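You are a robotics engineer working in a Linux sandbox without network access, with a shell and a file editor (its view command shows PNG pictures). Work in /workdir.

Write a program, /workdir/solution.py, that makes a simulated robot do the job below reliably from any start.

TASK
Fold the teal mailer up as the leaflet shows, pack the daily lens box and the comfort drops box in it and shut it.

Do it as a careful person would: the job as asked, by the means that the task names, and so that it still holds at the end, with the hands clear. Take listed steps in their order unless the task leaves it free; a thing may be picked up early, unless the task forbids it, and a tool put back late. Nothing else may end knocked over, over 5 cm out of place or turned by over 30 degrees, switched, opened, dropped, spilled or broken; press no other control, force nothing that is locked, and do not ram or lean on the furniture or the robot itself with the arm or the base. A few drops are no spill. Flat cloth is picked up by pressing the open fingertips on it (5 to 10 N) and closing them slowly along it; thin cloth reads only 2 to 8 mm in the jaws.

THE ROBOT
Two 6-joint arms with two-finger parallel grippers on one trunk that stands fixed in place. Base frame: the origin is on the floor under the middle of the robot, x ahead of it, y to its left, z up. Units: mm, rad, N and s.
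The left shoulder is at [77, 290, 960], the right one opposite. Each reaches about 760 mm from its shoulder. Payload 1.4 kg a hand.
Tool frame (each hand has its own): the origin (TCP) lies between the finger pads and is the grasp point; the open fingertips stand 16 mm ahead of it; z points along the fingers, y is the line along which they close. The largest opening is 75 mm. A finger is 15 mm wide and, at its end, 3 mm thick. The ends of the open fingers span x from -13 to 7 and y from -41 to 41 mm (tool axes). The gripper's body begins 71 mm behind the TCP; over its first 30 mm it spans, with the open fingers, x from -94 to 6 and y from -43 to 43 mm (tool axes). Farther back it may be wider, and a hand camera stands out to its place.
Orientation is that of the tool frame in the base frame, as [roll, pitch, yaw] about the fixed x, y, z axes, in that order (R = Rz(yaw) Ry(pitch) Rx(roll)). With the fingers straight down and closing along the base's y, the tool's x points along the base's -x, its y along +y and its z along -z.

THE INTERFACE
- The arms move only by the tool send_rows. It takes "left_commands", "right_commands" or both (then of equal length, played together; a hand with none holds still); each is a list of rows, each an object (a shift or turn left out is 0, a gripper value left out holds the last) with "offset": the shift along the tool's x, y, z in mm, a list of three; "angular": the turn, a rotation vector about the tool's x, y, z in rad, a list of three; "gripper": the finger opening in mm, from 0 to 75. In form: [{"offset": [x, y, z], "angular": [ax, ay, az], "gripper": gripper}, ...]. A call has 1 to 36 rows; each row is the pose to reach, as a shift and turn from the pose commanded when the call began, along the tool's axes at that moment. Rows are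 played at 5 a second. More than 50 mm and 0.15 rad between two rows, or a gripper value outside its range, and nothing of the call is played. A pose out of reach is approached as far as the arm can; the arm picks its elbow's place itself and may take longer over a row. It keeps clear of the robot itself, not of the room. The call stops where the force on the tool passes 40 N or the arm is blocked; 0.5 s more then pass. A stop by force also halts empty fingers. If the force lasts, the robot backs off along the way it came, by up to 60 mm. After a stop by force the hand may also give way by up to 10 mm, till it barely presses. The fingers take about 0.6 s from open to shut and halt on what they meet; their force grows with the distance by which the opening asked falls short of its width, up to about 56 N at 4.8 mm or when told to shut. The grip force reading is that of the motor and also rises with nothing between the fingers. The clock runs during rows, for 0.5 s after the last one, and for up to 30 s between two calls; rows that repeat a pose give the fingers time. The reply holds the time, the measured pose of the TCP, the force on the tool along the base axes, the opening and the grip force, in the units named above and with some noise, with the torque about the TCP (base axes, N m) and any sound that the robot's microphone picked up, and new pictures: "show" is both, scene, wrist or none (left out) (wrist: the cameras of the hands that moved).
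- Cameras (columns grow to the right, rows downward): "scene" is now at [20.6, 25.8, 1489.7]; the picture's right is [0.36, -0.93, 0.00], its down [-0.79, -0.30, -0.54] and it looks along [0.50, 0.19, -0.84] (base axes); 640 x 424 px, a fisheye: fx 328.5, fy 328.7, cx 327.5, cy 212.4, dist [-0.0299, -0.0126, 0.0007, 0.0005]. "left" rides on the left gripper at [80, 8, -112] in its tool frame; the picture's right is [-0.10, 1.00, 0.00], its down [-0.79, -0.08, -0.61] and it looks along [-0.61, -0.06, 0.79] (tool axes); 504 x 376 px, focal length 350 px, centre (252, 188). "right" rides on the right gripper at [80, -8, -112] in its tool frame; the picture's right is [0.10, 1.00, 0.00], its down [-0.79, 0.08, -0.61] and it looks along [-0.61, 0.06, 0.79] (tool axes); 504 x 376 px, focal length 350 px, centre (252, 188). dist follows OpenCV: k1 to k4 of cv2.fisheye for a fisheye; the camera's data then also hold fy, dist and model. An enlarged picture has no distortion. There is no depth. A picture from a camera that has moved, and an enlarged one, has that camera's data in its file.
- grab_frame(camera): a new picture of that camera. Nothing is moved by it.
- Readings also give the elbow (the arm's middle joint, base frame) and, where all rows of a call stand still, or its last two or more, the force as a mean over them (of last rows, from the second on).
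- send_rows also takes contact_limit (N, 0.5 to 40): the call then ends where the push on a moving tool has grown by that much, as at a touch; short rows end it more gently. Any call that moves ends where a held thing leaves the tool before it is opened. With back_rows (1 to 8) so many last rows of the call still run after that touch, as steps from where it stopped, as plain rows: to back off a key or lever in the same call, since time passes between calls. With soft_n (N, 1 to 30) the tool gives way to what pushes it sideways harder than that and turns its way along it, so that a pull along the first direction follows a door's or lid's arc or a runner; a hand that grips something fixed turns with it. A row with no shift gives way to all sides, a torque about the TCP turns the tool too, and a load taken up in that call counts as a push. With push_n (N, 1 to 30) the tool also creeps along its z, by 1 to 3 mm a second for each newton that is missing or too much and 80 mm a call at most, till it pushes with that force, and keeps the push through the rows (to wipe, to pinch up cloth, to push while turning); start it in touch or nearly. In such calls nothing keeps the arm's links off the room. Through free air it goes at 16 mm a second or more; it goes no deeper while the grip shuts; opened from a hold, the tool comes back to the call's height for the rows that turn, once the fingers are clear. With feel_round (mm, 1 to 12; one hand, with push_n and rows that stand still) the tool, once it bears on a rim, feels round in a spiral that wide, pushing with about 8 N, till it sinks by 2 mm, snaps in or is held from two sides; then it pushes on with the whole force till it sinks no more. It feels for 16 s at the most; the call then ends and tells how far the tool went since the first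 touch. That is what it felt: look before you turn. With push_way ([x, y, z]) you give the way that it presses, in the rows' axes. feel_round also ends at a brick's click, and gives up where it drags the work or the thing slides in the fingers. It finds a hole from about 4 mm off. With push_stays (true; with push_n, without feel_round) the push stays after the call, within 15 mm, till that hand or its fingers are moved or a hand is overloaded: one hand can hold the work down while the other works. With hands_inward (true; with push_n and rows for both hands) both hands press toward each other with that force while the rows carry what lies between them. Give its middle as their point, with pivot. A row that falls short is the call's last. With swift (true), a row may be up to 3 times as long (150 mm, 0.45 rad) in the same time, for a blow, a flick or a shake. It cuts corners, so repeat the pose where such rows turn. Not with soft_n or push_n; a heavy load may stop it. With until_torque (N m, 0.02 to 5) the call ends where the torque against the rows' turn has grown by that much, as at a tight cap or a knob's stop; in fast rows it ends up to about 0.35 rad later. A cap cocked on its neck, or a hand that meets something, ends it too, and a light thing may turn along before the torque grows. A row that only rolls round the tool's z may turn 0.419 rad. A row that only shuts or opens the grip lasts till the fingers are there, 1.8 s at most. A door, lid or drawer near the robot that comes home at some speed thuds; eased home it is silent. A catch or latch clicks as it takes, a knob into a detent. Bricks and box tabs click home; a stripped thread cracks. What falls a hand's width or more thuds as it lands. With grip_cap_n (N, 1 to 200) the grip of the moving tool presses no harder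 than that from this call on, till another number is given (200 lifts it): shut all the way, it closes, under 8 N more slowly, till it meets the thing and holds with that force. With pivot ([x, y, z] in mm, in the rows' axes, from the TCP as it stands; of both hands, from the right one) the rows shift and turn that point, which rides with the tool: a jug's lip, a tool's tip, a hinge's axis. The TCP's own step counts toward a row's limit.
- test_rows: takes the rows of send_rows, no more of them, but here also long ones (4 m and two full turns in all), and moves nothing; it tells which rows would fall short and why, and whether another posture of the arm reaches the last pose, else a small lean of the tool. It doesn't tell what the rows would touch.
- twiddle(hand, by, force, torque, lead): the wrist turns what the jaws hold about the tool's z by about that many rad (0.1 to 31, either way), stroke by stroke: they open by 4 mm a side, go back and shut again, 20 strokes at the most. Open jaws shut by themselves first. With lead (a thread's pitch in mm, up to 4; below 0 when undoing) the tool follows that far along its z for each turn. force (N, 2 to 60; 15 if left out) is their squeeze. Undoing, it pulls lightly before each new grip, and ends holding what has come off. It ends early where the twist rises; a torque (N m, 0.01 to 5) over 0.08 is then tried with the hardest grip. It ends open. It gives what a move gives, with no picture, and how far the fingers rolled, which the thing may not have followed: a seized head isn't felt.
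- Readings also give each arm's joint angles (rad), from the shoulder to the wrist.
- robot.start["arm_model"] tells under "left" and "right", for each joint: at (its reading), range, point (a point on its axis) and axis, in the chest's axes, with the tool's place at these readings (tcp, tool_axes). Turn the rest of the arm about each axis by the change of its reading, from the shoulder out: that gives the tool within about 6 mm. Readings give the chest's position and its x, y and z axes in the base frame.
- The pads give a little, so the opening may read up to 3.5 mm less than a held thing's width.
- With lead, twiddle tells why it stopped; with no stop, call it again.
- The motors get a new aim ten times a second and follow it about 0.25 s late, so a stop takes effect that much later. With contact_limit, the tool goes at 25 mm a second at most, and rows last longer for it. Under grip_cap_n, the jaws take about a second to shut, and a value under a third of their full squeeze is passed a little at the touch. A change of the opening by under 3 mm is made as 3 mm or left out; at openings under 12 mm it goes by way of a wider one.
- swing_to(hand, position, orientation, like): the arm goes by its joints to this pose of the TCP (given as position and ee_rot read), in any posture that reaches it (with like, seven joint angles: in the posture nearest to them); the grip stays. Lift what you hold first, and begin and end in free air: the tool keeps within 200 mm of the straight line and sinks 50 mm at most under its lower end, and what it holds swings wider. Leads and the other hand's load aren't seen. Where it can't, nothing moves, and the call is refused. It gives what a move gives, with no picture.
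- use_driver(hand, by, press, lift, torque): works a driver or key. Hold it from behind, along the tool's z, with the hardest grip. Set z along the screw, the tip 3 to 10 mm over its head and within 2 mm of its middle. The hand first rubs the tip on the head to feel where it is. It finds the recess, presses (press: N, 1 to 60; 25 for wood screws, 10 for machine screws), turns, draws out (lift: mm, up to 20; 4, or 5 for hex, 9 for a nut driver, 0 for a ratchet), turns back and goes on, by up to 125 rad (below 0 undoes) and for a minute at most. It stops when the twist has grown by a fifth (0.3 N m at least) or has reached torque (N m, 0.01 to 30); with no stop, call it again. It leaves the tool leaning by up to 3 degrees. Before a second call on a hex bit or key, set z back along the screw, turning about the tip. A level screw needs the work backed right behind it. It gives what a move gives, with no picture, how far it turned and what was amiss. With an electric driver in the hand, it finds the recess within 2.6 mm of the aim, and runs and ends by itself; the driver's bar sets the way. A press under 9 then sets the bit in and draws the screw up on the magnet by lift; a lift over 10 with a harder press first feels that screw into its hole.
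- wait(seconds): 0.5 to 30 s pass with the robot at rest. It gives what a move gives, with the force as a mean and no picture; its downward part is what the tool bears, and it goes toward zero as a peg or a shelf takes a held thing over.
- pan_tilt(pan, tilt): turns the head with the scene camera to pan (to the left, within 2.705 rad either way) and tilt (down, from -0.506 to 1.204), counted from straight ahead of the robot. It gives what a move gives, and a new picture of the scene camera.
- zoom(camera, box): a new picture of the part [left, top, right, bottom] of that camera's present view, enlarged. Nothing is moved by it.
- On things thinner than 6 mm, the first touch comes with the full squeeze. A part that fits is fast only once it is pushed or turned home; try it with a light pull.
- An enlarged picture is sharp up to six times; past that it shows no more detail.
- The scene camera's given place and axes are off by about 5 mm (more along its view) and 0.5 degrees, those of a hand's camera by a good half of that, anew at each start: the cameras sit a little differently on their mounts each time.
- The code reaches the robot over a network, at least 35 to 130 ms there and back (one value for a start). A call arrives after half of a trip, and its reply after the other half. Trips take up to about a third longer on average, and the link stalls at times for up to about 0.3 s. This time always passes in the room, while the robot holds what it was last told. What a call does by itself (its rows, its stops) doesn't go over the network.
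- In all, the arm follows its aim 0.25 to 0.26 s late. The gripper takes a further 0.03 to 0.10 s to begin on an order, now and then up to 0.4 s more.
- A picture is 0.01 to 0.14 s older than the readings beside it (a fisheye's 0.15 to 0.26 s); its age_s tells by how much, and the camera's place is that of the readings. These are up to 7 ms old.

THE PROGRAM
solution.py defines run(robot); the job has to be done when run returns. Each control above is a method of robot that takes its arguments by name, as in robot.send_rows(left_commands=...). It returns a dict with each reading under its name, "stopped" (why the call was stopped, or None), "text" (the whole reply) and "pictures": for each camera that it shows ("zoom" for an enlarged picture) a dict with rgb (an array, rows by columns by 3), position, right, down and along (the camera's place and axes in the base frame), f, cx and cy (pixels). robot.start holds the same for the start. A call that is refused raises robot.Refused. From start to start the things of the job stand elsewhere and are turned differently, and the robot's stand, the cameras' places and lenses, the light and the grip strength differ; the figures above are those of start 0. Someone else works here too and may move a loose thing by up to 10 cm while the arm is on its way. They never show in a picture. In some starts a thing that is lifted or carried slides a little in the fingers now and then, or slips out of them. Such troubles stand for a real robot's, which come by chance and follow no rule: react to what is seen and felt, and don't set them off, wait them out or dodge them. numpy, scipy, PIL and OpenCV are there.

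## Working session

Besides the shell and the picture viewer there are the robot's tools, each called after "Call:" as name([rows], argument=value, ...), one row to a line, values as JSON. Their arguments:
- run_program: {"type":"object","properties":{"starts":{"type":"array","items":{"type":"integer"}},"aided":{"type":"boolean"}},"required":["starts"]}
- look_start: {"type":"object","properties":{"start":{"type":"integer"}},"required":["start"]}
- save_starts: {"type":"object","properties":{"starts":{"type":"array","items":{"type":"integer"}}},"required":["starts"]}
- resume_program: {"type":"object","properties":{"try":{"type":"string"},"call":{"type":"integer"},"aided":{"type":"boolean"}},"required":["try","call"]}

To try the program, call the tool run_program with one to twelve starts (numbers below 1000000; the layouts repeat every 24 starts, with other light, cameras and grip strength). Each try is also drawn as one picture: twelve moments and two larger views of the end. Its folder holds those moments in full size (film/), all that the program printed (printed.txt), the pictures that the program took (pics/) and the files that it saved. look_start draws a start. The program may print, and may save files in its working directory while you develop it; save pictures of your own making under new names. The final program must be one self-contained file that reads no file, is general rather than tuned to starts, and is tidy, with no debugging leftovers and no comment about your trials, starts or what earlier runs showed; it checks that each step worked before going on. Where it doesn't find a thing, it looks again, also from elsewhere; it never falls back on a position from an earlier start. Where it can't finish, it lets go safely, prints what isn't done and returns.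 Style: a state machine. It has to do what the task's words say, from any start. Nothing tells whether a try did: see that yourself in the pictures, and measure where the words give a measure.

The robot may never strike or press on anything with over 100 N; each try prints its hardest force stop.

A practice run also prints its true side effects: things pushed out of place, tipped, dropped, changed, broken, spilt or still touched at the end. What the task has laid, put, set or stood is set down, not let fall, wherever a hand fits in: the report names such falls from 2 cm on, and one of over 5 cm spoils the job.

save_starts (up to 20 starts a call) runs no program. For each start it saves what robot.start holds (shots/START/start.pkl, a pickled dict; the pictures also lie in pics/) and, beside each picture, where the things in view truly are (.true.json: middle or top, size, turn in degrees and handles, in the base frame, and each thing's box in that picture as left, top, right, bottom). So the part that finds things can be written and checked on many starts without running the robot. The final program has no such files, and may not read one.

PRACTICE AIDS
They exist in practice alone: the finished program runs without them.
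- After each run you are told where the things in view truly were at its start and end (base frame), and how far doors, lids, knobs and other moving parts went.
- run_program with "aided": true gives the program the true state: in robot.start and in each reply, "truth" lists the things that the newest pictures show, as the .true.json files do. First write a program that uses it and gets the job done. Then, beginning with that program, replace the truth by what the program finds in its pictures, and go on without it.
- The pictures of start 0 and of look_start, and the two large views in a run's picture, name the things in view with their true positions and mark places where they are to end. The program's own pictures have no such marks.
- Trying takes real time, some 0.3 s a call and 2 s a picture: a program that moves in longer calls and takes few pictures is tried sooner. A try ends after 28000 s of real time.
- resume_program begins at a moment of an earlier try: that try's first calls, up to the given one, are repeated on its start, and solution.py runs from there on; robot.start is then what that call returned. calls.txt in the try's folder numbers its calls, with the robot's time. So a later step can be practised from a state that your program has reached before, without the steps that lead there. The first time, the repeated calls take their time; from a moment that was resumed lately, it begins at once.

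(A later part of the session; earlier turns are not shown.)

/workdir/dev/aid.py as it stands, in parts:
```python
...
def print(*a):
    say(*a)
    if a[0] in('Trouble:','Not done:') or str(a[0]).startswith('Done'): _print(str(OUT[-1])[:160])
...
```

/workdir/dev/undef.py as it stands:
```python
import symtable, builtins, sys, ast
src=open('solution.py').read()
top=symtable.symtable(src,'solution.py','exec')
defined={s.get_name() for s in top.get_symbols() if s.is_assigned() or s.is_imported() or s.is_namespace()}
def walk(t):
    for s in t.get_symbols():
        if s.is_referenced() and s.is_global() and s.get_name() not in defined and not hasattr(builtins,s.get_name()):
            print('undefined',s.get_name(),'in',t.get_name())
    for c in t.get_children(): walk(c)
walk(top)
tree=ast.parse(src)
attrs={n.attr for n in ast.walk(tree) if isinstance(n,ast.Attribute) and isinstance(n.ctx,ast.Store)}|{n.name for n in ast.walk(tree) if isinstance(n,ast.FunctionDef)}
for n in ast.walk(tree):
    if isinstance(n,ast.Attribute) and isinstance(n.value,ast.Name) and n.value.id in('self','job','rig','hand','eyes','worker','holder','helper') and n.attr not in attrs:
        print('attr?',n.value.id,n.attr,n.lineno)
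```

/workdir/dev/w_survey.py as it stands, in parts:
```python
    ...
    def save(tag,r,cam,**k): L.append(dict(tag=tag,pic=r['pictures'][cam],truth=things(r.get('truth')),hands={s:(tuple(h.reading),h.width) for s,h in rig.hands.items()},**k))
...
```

View /workdir/runs/087_start26/film.png

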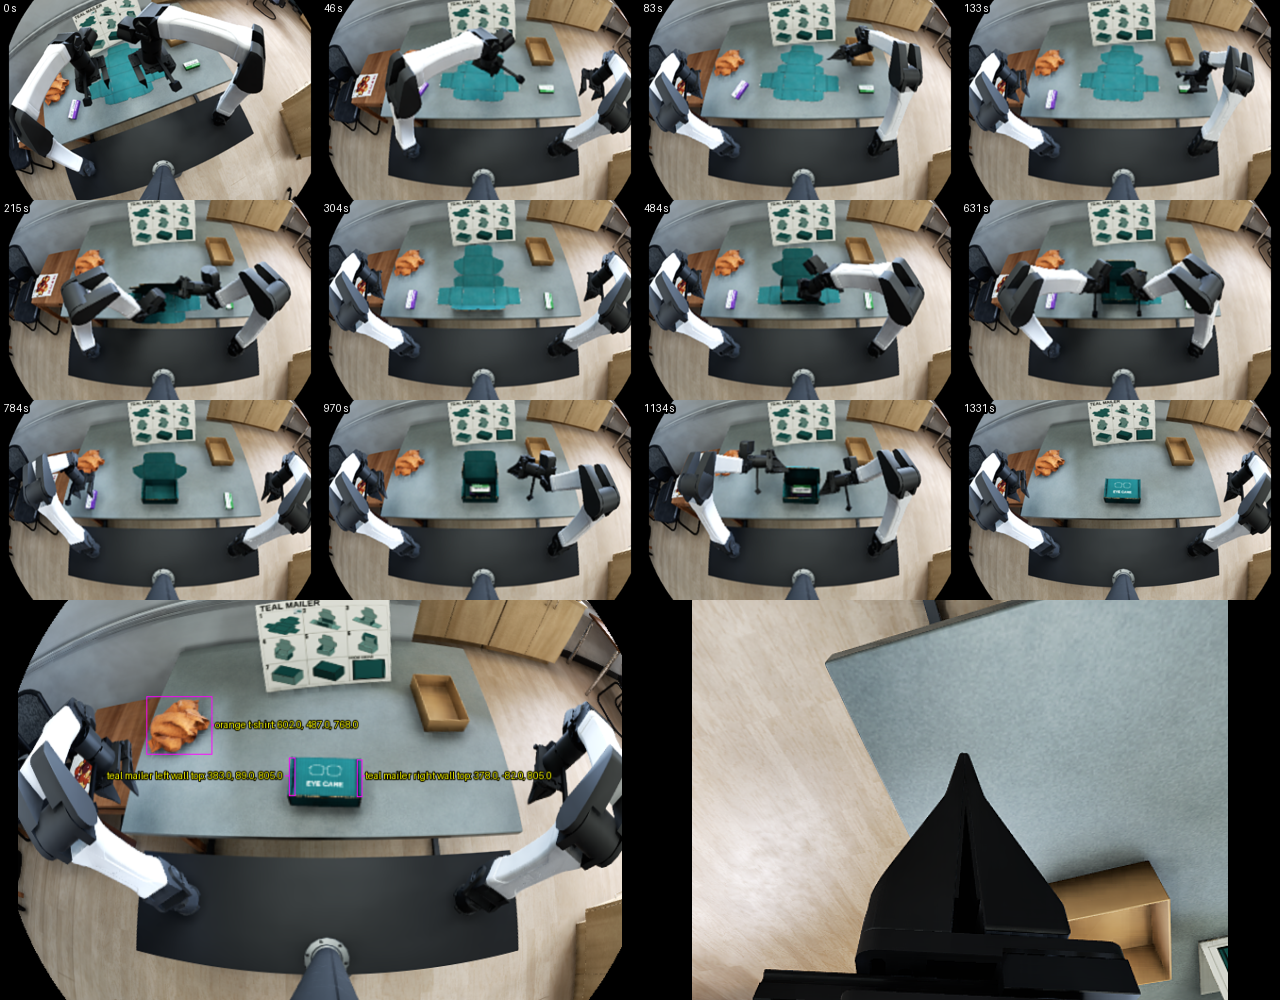

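```bash
cd /workdir && python3 - <<'E'
import glob, numpy as np
from PIL import Image, ImageDraw
n=lambda s:int(s.split('/')[-1].split('_')[0])
f=sorted(glob.glob('runs/087_start26/pics/*.png'),key=n)
f=[x for x in f if n(x)>1250]
print([x.split('/')[-1] for x in f])
f=f[:30]
W=213
im=Image.new('RGB',(W*6,W*5))
for i,x in enumerate(f):
    t=Image.open(x).convert('RGB').resize((W,W)); ImageDraw.Draw(t).text((3,3),x.split('/')[-1],fill=(255,255,0)); im.paste(t,(i%6*W,i//6*W))
im.save('pics/s26.png')
E
grep -v -E "s (swing_to|test_rows|send_rows|zoom|wait|grab_frame|pan_tilt)$" runs/087_start32/calls.txt | head; cat src/70_machine.py
```

```text
['1264_zoom.png', '1271_zoom.png', '1280_zoom.png', '1329_zoom.png', '1330_zoom.png', '1331_zoom.png', '1345_zoom.png', '1346_zoom.png', '1347_zoom.png', '1356_zoom.png', '1357_zoom.png', '1358_zoom.png', '1367_zoom.png', '1368_zoom.png', '1369_zoom.png', '1376_zoom.png', '1377_zoom.png', '1378_zoom.png', '1383_right.png', '1387_zoom.png', '1388_zoom.png', '1389_zoom.png', '1392_zoom.png', '1393_zoom.png', '1394_zoom.png', '1433_zoom.png', '1436_zoom.png', '1449_zoom.png', '1497_zoom.png', '1504_zoom.png', '1511_zoom.png', '1560_zoom.png', '1574_zoom.png', '1583_zoom.png', '1594_zoom.png', '1605_zoom.png', '1608_zoom.png', '1609_zoom.png', '1633_zoom.png', '1639_right.png', '1643_zoom.png']


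# ---------------------------------------------------------------- the state machine

TRIES_A_STEP, MISHAPS_IN_A_ROW = 4, 6

# A step that lasts is not gone back to once it has been seen to be done.
Step = namedtuple('Step', 'name done work lasts', defaults=(True,))


def steps_of(job):
    """The steps in their order, each with whether the latest look shows it to be done."""
    yield Step('survey the table', job.bench is not None, job.survey)
    angles, sides = job.mailer.angles, {1: 'left', -1: 'right'}
    for product in PRODUCTS if len(job.latched) < 2 else ():
        yield Step(f'lay the {product.name} aside', not job.in_the_way(product, job.lying[product]),
                   partial(job.move_aside, product), False)
    yield Step('raise the back wall', angles['back'] > 30, job.raise_back_wall)
    yield Step('bring the mailer within reach', job.near(job.bench, *BENCH_TOLERANCES) or angles['lid'] > 20,
               job.bring_to_bench, False)
    yield Step('raise the front wall', angles['front'] > 30, job.raise_front_wall)
    yield Step('fold the front wall up', angles['front'] > 76, job.crease_front_wall)
    yield Step('fold the back wall up', angles['back'] > 72, job.crease_back_wall)
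    for side, name in sides.items():
        yield Step(f'fold the {name} ears in', min(angles['front ear', side], angles['back ear', side]) > EAR_FOLDED,
                   partial(job.crease_ears, side))
    for side, name in sides.items():
        yield Step(f'roll the {name} side wall in', side in job.latched, partial(job.roll_side_wall, side))
    yield Step('bend the lid back', angles['lid'] < -6, job.open_lid)
    for product in PRODUCTS:
        yield Step(f'pack the {product.name}', product in job.packed, partial(job.pack, product))
    for side, name in sides.items():
        yield Step(f'bend the {name} wing in', angles['wing', side] > 74, partial(job.crease_wing, side))
    yield Step('open the lid again', angles['lid'] < 20 or job.tucked(), job.reopen_lid, False)
    yield Step('bend the tuck', job.tuck_set and angles['tuck'] > 42, job.crease_tuck, False)
    yield Step('shut the lid', job.lid_home and angles['lid'] > 78 and job.tucked(), job.shut_lid)


class Machine:
    """Looks, chooses the first step that is not done, carries it out, and looks again. Each state returns the next."""

    def __init__(self, job):
        self.job, self.step, self.passed, self.tries, self.mishaps = job, None, set(), Counter(), 0

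    def choose(self):
        """Finds the first step that is not done."""
        for self.step in steps_of(self.job):
            if not self.step.done and self.step.name not in self.passed:
                self.tries[self.step.name] += 1
                return self.work if self.tries[self.step.name] <= TRIES_A_STEP else self.give_up
            if self.step.lasts:
                self.passed.add(self.step.name)
        print('Done: the mailer is folded, packed and shut.')
        return None

    def work(self):
        """Carries the chosen step out."""
        print('Step:', self.step.name)
        self.step.work()
        self.mishaps = 0
        return self.inspect

    def inspect(self):
        """Sees what has come of it."""
        self.job.take_stock()
        return self.choose

    def recover(self):
        """Frees the hands after a mishap."""
        self.job.back_off()
        if self.job.bench is None:
            return self.choose
        with suppress(Trouble):     # the hands may still hide too much
            self.job.look()
        return self.inspect

    def give_up(self):
        """Lets go, takes the hands away and tells what is left."""
        with suppress(Exception):
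            self.job.back_off()
            self.job.park()
        print('Not done:', self.step.name, 'and what comes after it.')

    def run(self):
        state = self.choose
        while state:
            try:
                state = state()
            except Exception as trouble:    # whatever goes wrong, the hands have to let go
                print('Trouble:', trouble)
                self.mishaps += 1
                state = self.recover if self.mishaps < MISHAPS_IN_A_ROW else self.give_up


def run(robot):
    Machine(Job(robot)).run()
```

View /workdir/pics/s26.png

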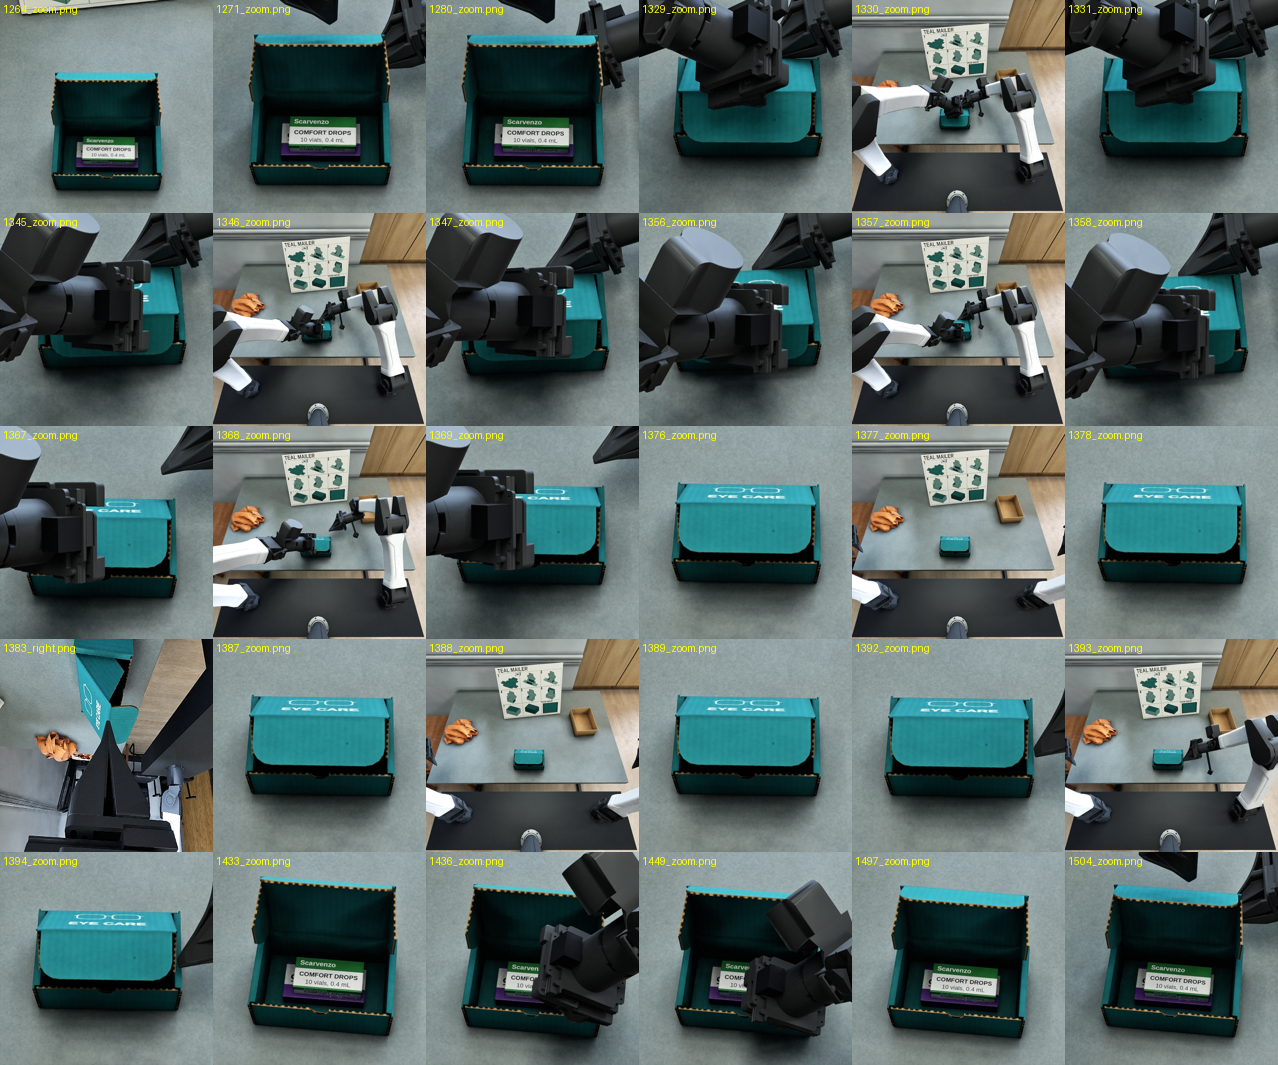

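```bash
cd /workdir && grep -n -i -E "open\(|pickle|truth|\.save|imwrite|import os|json|debug|TODO|note\(|trial|earlier run|start [0-9]|sleep" solution.py; echo ---; grep -n "print(" solution.py; echo ---; python3 dev/undef.py; sed -n 420,900p solution.py
```

```text
---
2106:        print('Done: the mailer is folded, packed and shut.')
2111:        print('Step:', self.step.name)
2135:        print('Not done:', self.step.name, 'and what comes after it.')
2143:                print('Trouble:', trouble)
---
attr? self p 85
attr? self p 88
attr? self R 91
attr? self R 100
attr? self R 85
attr? self p 91
attr? self R 94
attr? self R 97
attr? self R 97
attr? self p 100
attr? self p 104
attr? self R 104
attr? self R 88
attr? self p 97
attr? self R 103
attr? self p 108
attr? self p 111
attr? self p 104
attr? self R 111
attr? self R 108


class Rig:
    """Moves the hands in true coordinates."""

    def __init__(self, robot):
        self.robot = robot
        self.left, self.right = Hand('left', 1), Hand('right', -1)
        self.hands = {1: self.left, -1: self.right}
        self.clicks = 0     # how many tabs have been heard to click home
        self.take(robot.start)
        for hand in self.hands.values():
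            hand.forget()
            hand.grip = min(hand.width, 75)
            hand.mount = hand.reading.inverted().then(given_pose(robot.start['pictures'][hand.name]))

    def take(self, reply):
        self.reply = reply
        self.clicks += sum(line.count('click') for line in reply['text'].splitlines() if line.startswith('heard'))
        for hand in self.hands.values():
            hand.read(reply)
        return reply

    def play(self, rows, **options):
        """Sends rows {hand: [(commanded pose, opening), ...]}. Returns False if they were stopped."""
        for first in range(0, len(next(iter(rows.values()))), ROWS_A_CALL):
            call = {}
            for hand, poses in rows.items():
                call[hand.name + '_commands'] = [
                    {'offset': hand.command.local(pose.p).tolist(), 'gripper': float(grip),
                     'angular': rotation_vector(hand.command.R.T @ pose.R).tolist()}
                    for pose, grip in poses[first:first + ROWS_A_CALL]]
            verdict = self.robot.test_rows(**call)['text']
            if 'fall short' in verdict:
                for hand in rows:
                    hand.aim = Way(hand.pose())
                raise Trouble('a move would fall short: ' + verdict[:300])
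            reply = self.take(self.robot.send_rows(**call, **options))
            for hand, poses in rows.items():
                hand.command, hand.grip = poses[first:first + ROWS_A_CALL][-1]
            if reply['stopped']:
                for hand in self.hands.values():
                    hand.forget()
                return False
        return True

    def follow(self, paths, pace=ROW_SHIFT, hold=0, **options):
        """Takes hands along {hand: [Way, ...]} in step, at most pace mm a row, then holds for some rows."""
        paths = {hand: [way._replace(pose=hand.reaching(way.pose)) for way in path] for hand, path in paths.items()}
        rows = {hand: [(hand.command, hand.grip)] for hand in paths}
        for i in range(max(map(len, paths.values()))):
            ways = {hand: path[min(i, len(path) - 1)] for hand, path in paths.items()}
            starts = {hand: hand.aim for hand in paths}
            count = max(rows_between(starts[hand].pose, way.pose, pace) for hand, way in ways.items())
            for share in np.arange(1, count + 1) / count:
                orders = {hand: hand.order(blend(starts[hand], way, share)) for hand, way in ways.items()}
                parts = max(rows_between(rows[hand][-1][0], order, ROW_SHIFT + 4) for hand, order in orders.items())
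                for hand, order in orders.items():
                    last, grip = rows[hand][-1]
                    grip = grip if ways[hand].grip is None else ways[hand].grip
                    rows[hand] += [(last.toward(order, (k + 1) / parts), grip) for k in range(parts)]
        return self.play({hand: poses[1:] + poses[-1:] * hold for hand, poses in rows.items()}, **options)

    def go(self, paths, **options):
        """As follow, but carries on where card only slid between the fingers or a hand that holds the work down was jolted."""
        resting = {hand: hand.aim for hand in self.hands.values() if hand not in paths}
        renewed = {hand: aim._replace(push=aim.push + Z * (hand.force[2] - HARDEST_HOLD + 3))
                   for hand, aim in resting.items() if hand.force[2] > HARDEST_HOLD}
        for _ in range(6):
            if self.follow({**{hand: [aim] for hand, aim in renewed.items()}, **paths}, **options):
                return
            stopped = self.reply['stopped']
            jolted = [hand for hand, aim in resting.items() if aim.push[2] < -8 and f'({hand.name} hand): the force' in stopped]
            if not jolted and 'left the tool' not in stopped:
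                break
            resting = renewed = {hand: aim._replace(push=aim.push * (0.7 if hand in jolted else 1))
                                 for hand, aim in {**resting, **renewed}.items()}
            paths = {hand: remainder(path, hand.aim.pose) for hand, path in paths.items()}
        raise Trouble('a move was stopped: ' + self.reply['stopped'])

    def move(self, hand, pose, grip=None, push=NO_PUSH, **options):
        self.go({hand: [Way(pose, grip, push)]}, **options)

    def strive(self, hand, path, limit, stride=2, helper=None):
        """Takes a hand along a path against a load, pushing the harder the more it lags, up to a limit in N.

        The other hand does the same along the helper path, if there is one.
        """
        paths = {hand: path} if helper is None else {hand: path, self.hands[-hand.side]: helper}
        extras = {hand: np.zeros(3) for hand in paths}
        for first in range(0, len(path) + 2 * stride, stride):
            if first >= len(path) and all(np.linalg.norm(hand.lag()) < 1.5 for hand in paths):
                break
            legs = {hand: ways[min(first, len(path) - 1):first + stride] for hand, ways in paths.items()}
            self.go({hand: [way._replace(push=capped(way.push + extras[hand], limit)) for way in ways]
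                     for hand, ways in legs.items()})
            extras = {hand: hand.aim.push - ways[-1].push + 0.7 * np.linalg.solve(hand.compliance() + 0.8 * np.eye(3), hand.lag())
                      for hand, ways in legs.items()}

    def ease(self, hand, path, **options):
        """Takes a hand along a path while its push fades away."""
        shares = np.clip(np.linspace(1, -0.4, len(path)), 0, 1)
        self.go({hand: [way._replace(push=hand.aim.push * share) for way, share in zip(path, shares)]}, **options)

    def set_grip(self, hand, grip, newtons=200):
        self.go({hand: [hand.aim._replace(grip=grip)]}, hold=2, grip_cap_n=newtons)

    def settle(self, *hands, tolerance=0.8):
        """Takes out what the soft joints leave between the aim of free hands and their readings."""
        for _ in range(3):
            off = [hand for hand in hands if np.linalg.norm(hand.lag()) > tolerance]
            if not off:
                return
            for hand in off:
                error = hand.joints(hand.aim.pose) - hand.joints(hand.pose())
                slack = np.clip(hand.slack + 2 * error / FRICTION_LAG * (error * hand.slack < 0), -1, 1)
                hand.trim, hand.slack = np.clip(hand.trim + 0.8 * error, -0.03, 0.03), slack
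            self.go({hand: [hand.aim] for hand in off}, hold=1)

    def anchor(self, hand):
        """Commands the present aim of a free hand outright, so that the rows that follow start from a known pose."""
        hand.trim = np.zeros(6)
        order = hand.order(hand.aim)
        self.take(self.robot.swing_to(
            hand=hand.name, position=order.p.tolist(), orientation=Rotation.from_matrix(order.R).as_euler('xyz').tolist(),
            like=np.insert(hand.joints(order), 2, 0.0).tolist()))
        hand.command = order

    def wait(self, seconds):
        self.take(self.robot.wait(seconds=seconds))

    def can_reach(self, hand, pose):
        pose = hand.relieved(pose)
        return hand.margin(pose) > JOINT_ROOM / 2 and room_round(hand.balls(pose, hand.grip), TRUNK) > 10

    def clearance(self, hand, blocks, grip):
        """A function that gives the room round the arm at given joint angles."""
        other = self.hands[-hand.side]
        other_centres, other_radii = other.balls(other.aim.pose, other.grip)
        blocks = stacked(blocks + TRUNK)

        def room(q):
            centres, radii = arm_balls(hand.side, q, grip)
            apart = np.linalg.norm(centres[:, None] - other_centres, axis=2) - other_radii
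            return (np.minimum.reduce([distances(blocks, centres), apart.min(1), centres[:, 2] - TABLE]) - radii).min()
        return room

    def travel(self, hand, pose, blocks, grip=None):
        """Takes a hand to a pose by its joints, on a way that keeps clear of the blocks and the other arm."""
        grip = hand.grip if grip is None else grip
        route = plan_route(hand, hand.joints(hand.aim.pose), hand.joints(hand.reaching(pose)), self.clearance(hand, blocks, grip))
        if abs(grip - hand.grip) > 1 and grip < hand.grip:
            self.set_grip(hand, grip)
        hand.trim = np.zeros(6)
        self.go({hand: [Way(forward(hand.side, q), grip) for q in route]})


def stacked(blocks):
    """The middles, axes and half sizes of blocks, as arrays."""
    return [np.array(column) for column in zip(*((*pose, half) for pose, half in blocks))]


def distances(blocks, points):
    """How far each point is from the nearest of some stacked blocks."""
    middles, axes, halves = blocks
    return np.linalg.norm(np.maximum(np.abs((points - middles[:, None]) @ axes) - halves[:, None], 0), axis=2).min(0)


def room_round(balls, blocks):
    centres, radii = balls
    return (distances(stacked(blocks), centres) - radii).min()


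def capped(vector, limit):
    return vector * limit / max(np.linalg.norm(vector), limit)


def remainder(path, pose):
    """What is left of a path from its nearest place to a pose."""
    return path[np.argmin([np.dot(pose.gap(way.pose), [1, 100]) for way in path]):]


def blend(a, b, share):
    return Way(a.pose.toward(b.pose, share), b.grip, a.push + share * (b.push - a.push))


def joint_steps(side, a, b, shift, angle):
    """Joint angles from a (left out) to b, so close that the tool moves by no more than shift and angle between them."""
    poses = [forward(side, a + (b - a) * share) for share in np.linspace(0, 1, 5)]
    strides = np.max([p.gap(q) for p, q in pairs(poses)], axis=0) / [shift, angle]
    count = max(1, int(np.ceil(4 * strides.max())))
    return [a + (b - a) * (k + 1) / count for k in range(count)]


def plan_route(hand, start, goal, room, margin=22.0):
    """Joint angles from start to goal, straight or by way of one or two postures, that leave room round the arm."""
    side = hand.side
    ends = [(forward(side, q), min(room(q), margin) - 2) for q in (start, goal)]

    def free(a, b):
        postures = joint_steps(side, a, b, 12, 0.07)
        for q in postures[len(postures) // 2::-4] + postures[::-1]:
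            pose = forward(side, q)
            needed = min(near + 0.15 * np.dot(pose.gap(end), [1, 100]) for end, near in ends)
            if room(q) < min(margin, needed):
                return False
        return True

    def vias():
        yield []
        random = np.random.default_rng(0)
        for spread in np.repeat(np.linspace(0.3, 1.6, 14), 30):
            posts = []
            for share in ([random.uniform(0.1, 0.9)] if random.random() < 0.5 else [0.1, 0.9]):
                pose = forward(side, start + share * (goal - start))
                shift = (random.normal(size=3) * 60 + [0, 40 * side, 70]) * spread
                posts.append(Pose(pose.p + shift, rotation(random.normal(size=3) * 0.2 * spread) @ pose.R))
            if all(hand.margin(post) > JOINT_ROOM and room(hand.joints(post)) > margin for post in posts):
                yield [hand.joints(post) for post in posts]

    for posts in vias():
        legs = list(pairs([start, *posts, goal]))
        if all(free(a, b) for a, b in legs):
            return [q for a, b in legs for q in joint_steps(side, a, b, ROW_SHIFT - 6, ROW_TURN - 0.025)]
    raise Trouble('no free way for the arm')


# ---------------------------------------------------------------- seeing

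MAP_CORNER = np.array([-120, -222])


def panel_map():
    """For each square millimetre of the flat blank, the index of its panel, or -1."""
    labels = np.full((444, 400), -1, np.int16)
    for index, panel in enumerate(PANELS.values()):
        cv2.fillPoly(labels, [np.round((panel.outline - MAP_CORNER) * 16).astype(np.int32)], index, shift=4)
    return labels


PANEL_MAP = panel_map()


def panel_at(points):
    columns, rows = np.clip(np.round(points[..., :2] - MAP_CORNER), 0, (399, 443)).astype(int).T
    return PANEL_MAP[rows, columns].T


def rim_pieces(length=6.0):
    """The panels' rims in short pieces: panel, middle, half its run, the way out, and whether it is a cut edge."""
    pieces = []
    for index, panel in enumerate(PANELS.values()):
        sense = np.sign(cv2.contourArea(panel.outline.astype(np.float32), oriented=True))
        for a, b in zip(panel.outline, np.roll(panel.outline, -1, axis=0)):
            count = max(1, round(np.linalg.norm(b - a) / length))
            run = np.array([*(b - a) / count, 0])
            out = sense * unit(cross(run, Z))
            for middle in np.array([*a, CARD / 2]) + run * (np.arange(count)[:, None] + 0.5):
                pieces.append((index, middle, run / 2, out, panel_at(middle + 1.2 * out) in (-1, index)))
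    return [np.array(column) for column in zip(*pieces)]


RIM_PANEL, RIM_MIDDLE, RIM_RUN, RIM_OUT, RIM_CUT = rim_pieces()


def sample(image, pixels):
    pixels = pixels.astype(np.float32).reshape(len(pixels), -1, 2)
    return cv2.remap(image, pixels, None, cv2.INTER_LINEAR, borderMode=cv2.BORDER_REPLICATE)


def fill(image, polygons, value):
    for polygon in np.round(np.clip(polygons, -4000, 4000) * 16).astype(np.int32):
        cv2.fillPoly(image, [polygon], value, shift=4)


class Picture:
    """A picture without distortion, with its colours taken relative to the grey table."""

    def __init__(self, data, pose):
        self.pose, self.f, self.centre = pose, data['f'], np.array([data['cx'], data['cy']])
        rgb = cv2.GaussianBlur(data['rgb'].astype(np.float32), (0, 0), 0.7)
        self.clear, self.glare = np.ones(rgb.shape[:2], np.float32), rgb.min(2) > 205
        grid = np.mgrid[0:rgb.shape[1]:8, 0:rgb.shape[0]:8].reshape(2, -1).T
        colours, ahead = rgb[grid[:, 1], grid[:, 0]], self.on_level(grid, TABLE)[:, 0]
        grey = (colours.min(1) > 0.6 * colours.max(1)) & (colours.min(1) > 45) & (ahead > 310) & (ahead < 750)
        self.rgb = rgb / (np.median(colours[grey], axis=0) if grey.sum() > 50 else np.float32(rgb.mean()))
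        red, green, blue = cv2.split(self.rgb)
        self.tint = np.minimum(green, 1.1 * blue) - red
        self.teal = np.clip((self.tint - 0.3 * green) / (green + 0.06) / 0.3, -1, 1)       # 0 where it is too dark to tell

    def project(self, points):
        local = self.pose.local(points)
        return self.centre + self.f * local[..., :2] / np.maximum(local[..., 2:], 1)

    def on_level(self, pixels, height):
        """Where the rays through some pixels come to a height."""
        rays = np.append((pixels - self.centre) / self.f, np.ones_like(pixels[..., :1]), axis=-1) @ self.pose.R.T
        return self.pose.p + rays * (height - self.pose.p[2]) / np.minimum(rays[..., 2:], -1e-3)

    def blank_out(self, centres, radii):
        """Marks what some balls may hide."""
        for pixel, depth, radius in zip(self.project(centres), self.pose.local(centres)[:, 2], radii):
            if depth > 2 * radius + 10:
                cv2.circle(self.clear, pixel.astype(int).tolist(), int(self.f * (radius + 8) / depth), 0, -1)


class Sight:
    """How the mailer would look in a picture: teal but for its cut edges."""

    def __init__(self, mailer, picture):
        self.picture, self.frames = picture, list(mailer.frames().values())
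        self.origins, self.axes = (np.array(column) for column in zip(*self.frames))
        self.middle, self.run, self.out, self.normal = (
            np.einsum('nij,nj->ni', self.axes[RIM_PANEL], vectors) for vectors in (RIM_MIDDLE, RIM_RUN, RIM_OUT, RIM_OUT * 0 + Z))
        self.middle += self.origins[RIM_PANEL]

    def in_view(self, points):
        """Which of the points on the rims no other panel hides."""
        eye = self.picture.pose.p
        eyes, rays = ((eye - self.origins)[:, None] @ self.axes), (points - eye) @ self.axes
        share = (CARD / 2 - eyes[..., 2]) / np.where(rays[..., 2] == 0, 1e-9, rays[..., 2])
        panels = np.arange(len(PANELS))[:, None]
        crossed = (panel_at(eyes + rays * share[..., None]) == panels) & (share > 0) & (share < 0.996)
        return ~(crossed & (panels != RIM_PANEL)).any(0)

    def facing(self, directions):
        return ((self.picture.pose.p - self.middle) * directions).sum(1) > 0

    def image(self):
        image = np.zeros(self.picture.teal.shape, np.float32)
        for frame, panel in zip(self.frames, PANELS.values()):
            faces = [np.insert(panel.outline, 2, level, axis=1) for level in (0, CARD)]
            fill(image, self.picture.project(frame.map(np.array(faces))), 1)
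        shown = RIM_CUT & self.facing(self.out) & self.in_view(self.middle)
        sides = [self.middle + along * self.run + up * self.normal for along, up in ((1, 1), (1, -1), (-1, -1), (-1, 1))]
        fill(image, self.picture.project(np.stack(sides, axis=1)[shown]), 0)
        return image

    def borders(self):
        """Where teal should end: panels, places on the flat blank, and the way out of the teal in the picture."""
        image, picture, found = self.image(), self.picture, []
        for face in (1, -1):
            points = self.middle + face * CARD / 2 * self.normal
            pixels = picture.project(points)
            run = picture.project(points + self.run) - pixels
            length = np.linalg.norm(run, axis=1, keepdims=True) + 1e-9
            across = run[:, ::-1] * [1, -1] / length
            step = sample(image, pixels - 1.8 * across) - sample(image, pixels + 1.8 * across)
            inside = ((pixels > 3) & (pixels < np.array(image.shape[::-1]) - 4)).all(1)
            keep = ((np.abs(step) > 0.6) & (length > 0.7) & (sample(picture.clear, pixels) > 0.99))[:, 0] & inside
            keep &= (self.facing(face * self.normal) | self.facing(self.out)) & self.in_view(points)
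            found.append((RIM_PANEL[keep], RIM_MIDDLE[keep] + face * CARD / 2 * Z, (across * np.sign(step))[keep]))
        return [np.concatenate(column) for column in zip(*found)]


def nearest_fall(image, pixels, ways, reach):
    """How far along each way the image falls most steeply, and by how much."""
    offsets = np.arange(-reach - 1, reach + 1.1, 0.5)
    profiles = sample(image, pixels[:, None] + offsets[:, None] * ways[:, None])
    falls, offsets, rows = profiles[:, :-4] - profiles[:, 4:], offsets[2:-2], np.arange(len(pixels))
    best = np.clip(np.argmax(falls * (1 - 0.4 * np.abs(offsets) / reach), axis=1), 1, len(offsets) - 2)
    before, top, after = (falls[rows, best + k] for k in (-1, 0, 1))
    return offsets[best] + 0.5 * np.clip(0.5 * (before - after) / np.minimum(before - 2 * top + after, -1e-3), -1, 1), top


def locate(mailer, picture, reach, turns):
    """The mailer slid by up to some pixels, and turned by one of some angles, to where it covers most teal."""
    def small(image):
        return cv2.resize(image, None, fx=0.25, fy=0.25, interpolation=cv2.INTER_AREA)

    evidence, choices = np.pad(small(picture.teal * picture.clear), reach // 4), []
    for angle in turns:
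        turned = mailer.nudged(np.array([0, 0, 0, 0, 0, angle]))
        _, score, _, place = cv2.minMaxLoc(cv2.matchTemplate(evidence, small(Sight(turned, picture).image()), cv2.TM_CCORR))
        choices.append((score, angle, 4 * (np.array(place) - reach // 4)))
    _, angle, shift = max(choices, key=lambda choice: choice[0])
    middle = np.mean([block[0].p for block in mailer.blocks()], axis=0)
    return mailer.nudged(np.array([*picture.on_level(picture.project(middle) + shift, middle[2]) - middle, 0, 0, angle]))


def scan_creases(mailer, picture, spans):
    """Tries each crease of {name: (least, most)} over its span, in turn, and keeps the angle that fits best."""
    evidence = cv2.GaussianBlur(picture.teal * picture.clear, (0, 0), 1.5) * (800 / picture.f) ** 2
    for name, span in spans.items():
        choices = [mailer.folded({name: angle}) for angle in steps(*span, 3.5)]
        mailer = max(choices, key=lambda choice, was=mailer.angles[name]: (
            np.vdot(Sight(choice, picture).image(), evidence) - 1.5 * abs(choice.angles[name] - was)))
    return mailer


def refine(mailer, picture, creases, leeway, reaches, sharp=False):
    """Draws the mailer's borders on to the picture's. Returns it, and the share of its borders that were found."""
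    change, leeway = np.zeros(6 + len(creases)), np.array([*leeway, *[6.0] * len(creases)])
    for reach in reaches:
        panels, places, ways = Sight(mailer.nudged(change, creases), picture).borders()
        if len(panels) < 20:
            return mailer, 0.0

        def pixels(change):
            origins, axes = (np.array(column)[panels] for column in zip(*mailer.nudged(change, creases).frames().values()))
            return picture.project(origins + np.einsum('nij,nj->ni', axes, places))

        here = pixels(change)
        gaps, falls = nearest_fall(3 * picture.tint if sharp else picture.teal, here, ways, reach)
        slopes = np.column_stack([((pixels(change + 0.1 * e) - here) * ways).sum(1) / 0.1 for e in np.eye(len(change))])
        step, scale = np.zeros(len(change)), max(reach / 4, 0.7)
        for _ in range(5):
            weights = (falls > 0.25) / (scale ** 2 + (gaps - slopes @ step) ** 2) / 4
            normal = slopes.T * weights @ slopes + np.diag(leeway ** -2.0)
            step = np.linalg.solve(normal, slopes.T * weights @ gaps - change / leeway ** 2)
        change = change + step
    return mailer.nudged(change, creases), np.mean((falls > 0.25) & (np.abs(gaps - slopes @ step) < 2))


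def fit(mailer, picture, spans, leeway):
    """The mailer as a picture shows it, near its given pose and with creases within their spans, and the share found."""
    mailer = locate(mailer, picture, 24, (-3, 0, 3))
    mailer = refine(mailer, picture, [], leeway, (12, 8))[0]
    return refine(scan_creases(mailer, picture, spans), picture, list(spans), leeway, (10, 6, 4, 3, 3))


def fit_lid(mailer, picture):
    """The mailer with its lid and bent tuck as a picture from the side shows them, and the share of its borders found."""
    evidence = picture.teal * picture.clear
    choices = [mailer.folded({'lid': lid, 'tuck': tuck}) for lid, tuck in every(steps(-14, 92, 5.5), steps(40, 115, 12.5))]
    best = max(choices, key=lambda choice: np.vdot(Sight(choice, picture).image(), evidence))
    return refine(best, picture, ['lid', 'tuck'], (6, 6, 5, 1, 1, 2), (12, 8, 6, 4, 3, 3))


Product = namedtuple('Product', 'name size colour')
LENS = Product('daily lens box', (108, 52, 20), lambda red, green, blue: np.minimum(blue, 2 * red) - green)
DROPS = Product('comfort drops box', (90, 45, 19), lambda red, green, blue: green - np.maximum(red, blue))
PRODUCTS = (LENS, DROPS)


def print_probes(size):
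    """Points on a product's coloured print, each with its share of the area as a vector square to the face."""
    length, width, height = size
    points, areas = [], []
    for low, high, normal in (((-0.5, 0.14, 1), (0.5, 0.5, 1), Z), ((-0.5, -0.5, 1), (0.5, -0.46, 1), Z),
                              ((-0.5, -0.5, 0.64), (0.5, -0.5, 1), -Y), ((-0.5, 0.5, 0), (0.5, 0.5, 1), Y),
                              ((-0.5, -0.5, 0), (-0.5, 0.5, 1), -X), ((0.5, -0.5, 0), (0.5, 0.5, 1), X)):
        span = np.subtract(high, low) * size
        counts = np.maximum(np.round(span / 2), 1).astype(int)
        points.append(np.multiply(low, size) + (np.indices(counts).reshape(3, -1).T + 0.5) * span / counts)
        areas.append(np.tile(normal * span[span > 0].prod() / counts.prod(), (counts.prod(), 1)))
    return np.vstack(points), np.vstack(areas)


def find_product(product, picture, level=TABLE, expected=None):
    """The pose of a product that lies flat at some height, with its x along its length. None if it does not show."""
    vivid = product.colour(*cv2.split(picture.rgb)) / (picture.rgb.max(2) + 0.3)
    lettering = 2 * max(1, round(1.25 * picture.f / max(picture.pose.p[2] - level - product.size[2], 90))) + 1
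    evidence = cv2.morphologyEx(np.clip((vivid - 0.08) / 0.08, -1, 1), cv2.MORPH_CLOSE, np.ones((lettering, lettering)))
    evidence = np.where(picture.glare, np.maximum(evidence, 0), evidence) * picture.clear
    points, areas = print_probes(product.size)

    def shown(x):
        pose = flat(*x, level)
        return picture.project(pose.map(points)), np.maximum(areas @ unit(pose.local(picture.pose.p)), 0)

    def cover(x):
        pixels, weights = shown(x)
        return weights @ sample(evidence, pixels)[:, 0]

    def centred(spot, yaw):
        pixels, weights = shown([*spot[:2], yaw])
        return np.array([*(2 * spot - picture.on_level(weights @ pixels / weights.sum(), spot[2]))[:2], yaw])

    _, _, stats, middles = cv2.connectedComponentsWithStats(np.uint8(evidence > 0))
    blobs, marks = (picture.on_level(pixels, level + product.size[2]) for pixels in (
        middles[1:][np.argsort(-stats[1:, cv2.CC_STAT_AREA])], np.argwhere(evidence > 0)[:, ::-1]))
    blobs = blobs[(np.abs(blobs[:, :2] - (470, 0)) < (290, 720)).all(1)][:3]      # those that lie on the table
    spots = [*blobs, *(marks[near].mean(0) for blob in blobs if (near := np.linalg.norm(marks - blob, axis=1) < 85).any())]
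    guesses = sorted((centred(spot, yaw) for spot in spots for yaw in range(0, 360, 10)), key=cover)[-6:]
    guesses += [] if expected is None else [np.array([*expected.p[:2], yaw_of(expected)])]
    best = max((climb(cover, guess, (8, 4, 2, 1, 0.5)) for guess in guesses), key=cover, default=None)
    return flat(*best, level) if best is not None and cover(best) > 0.25 * shown(best)[1].sum() else None


def climb(score, x, strides):
```

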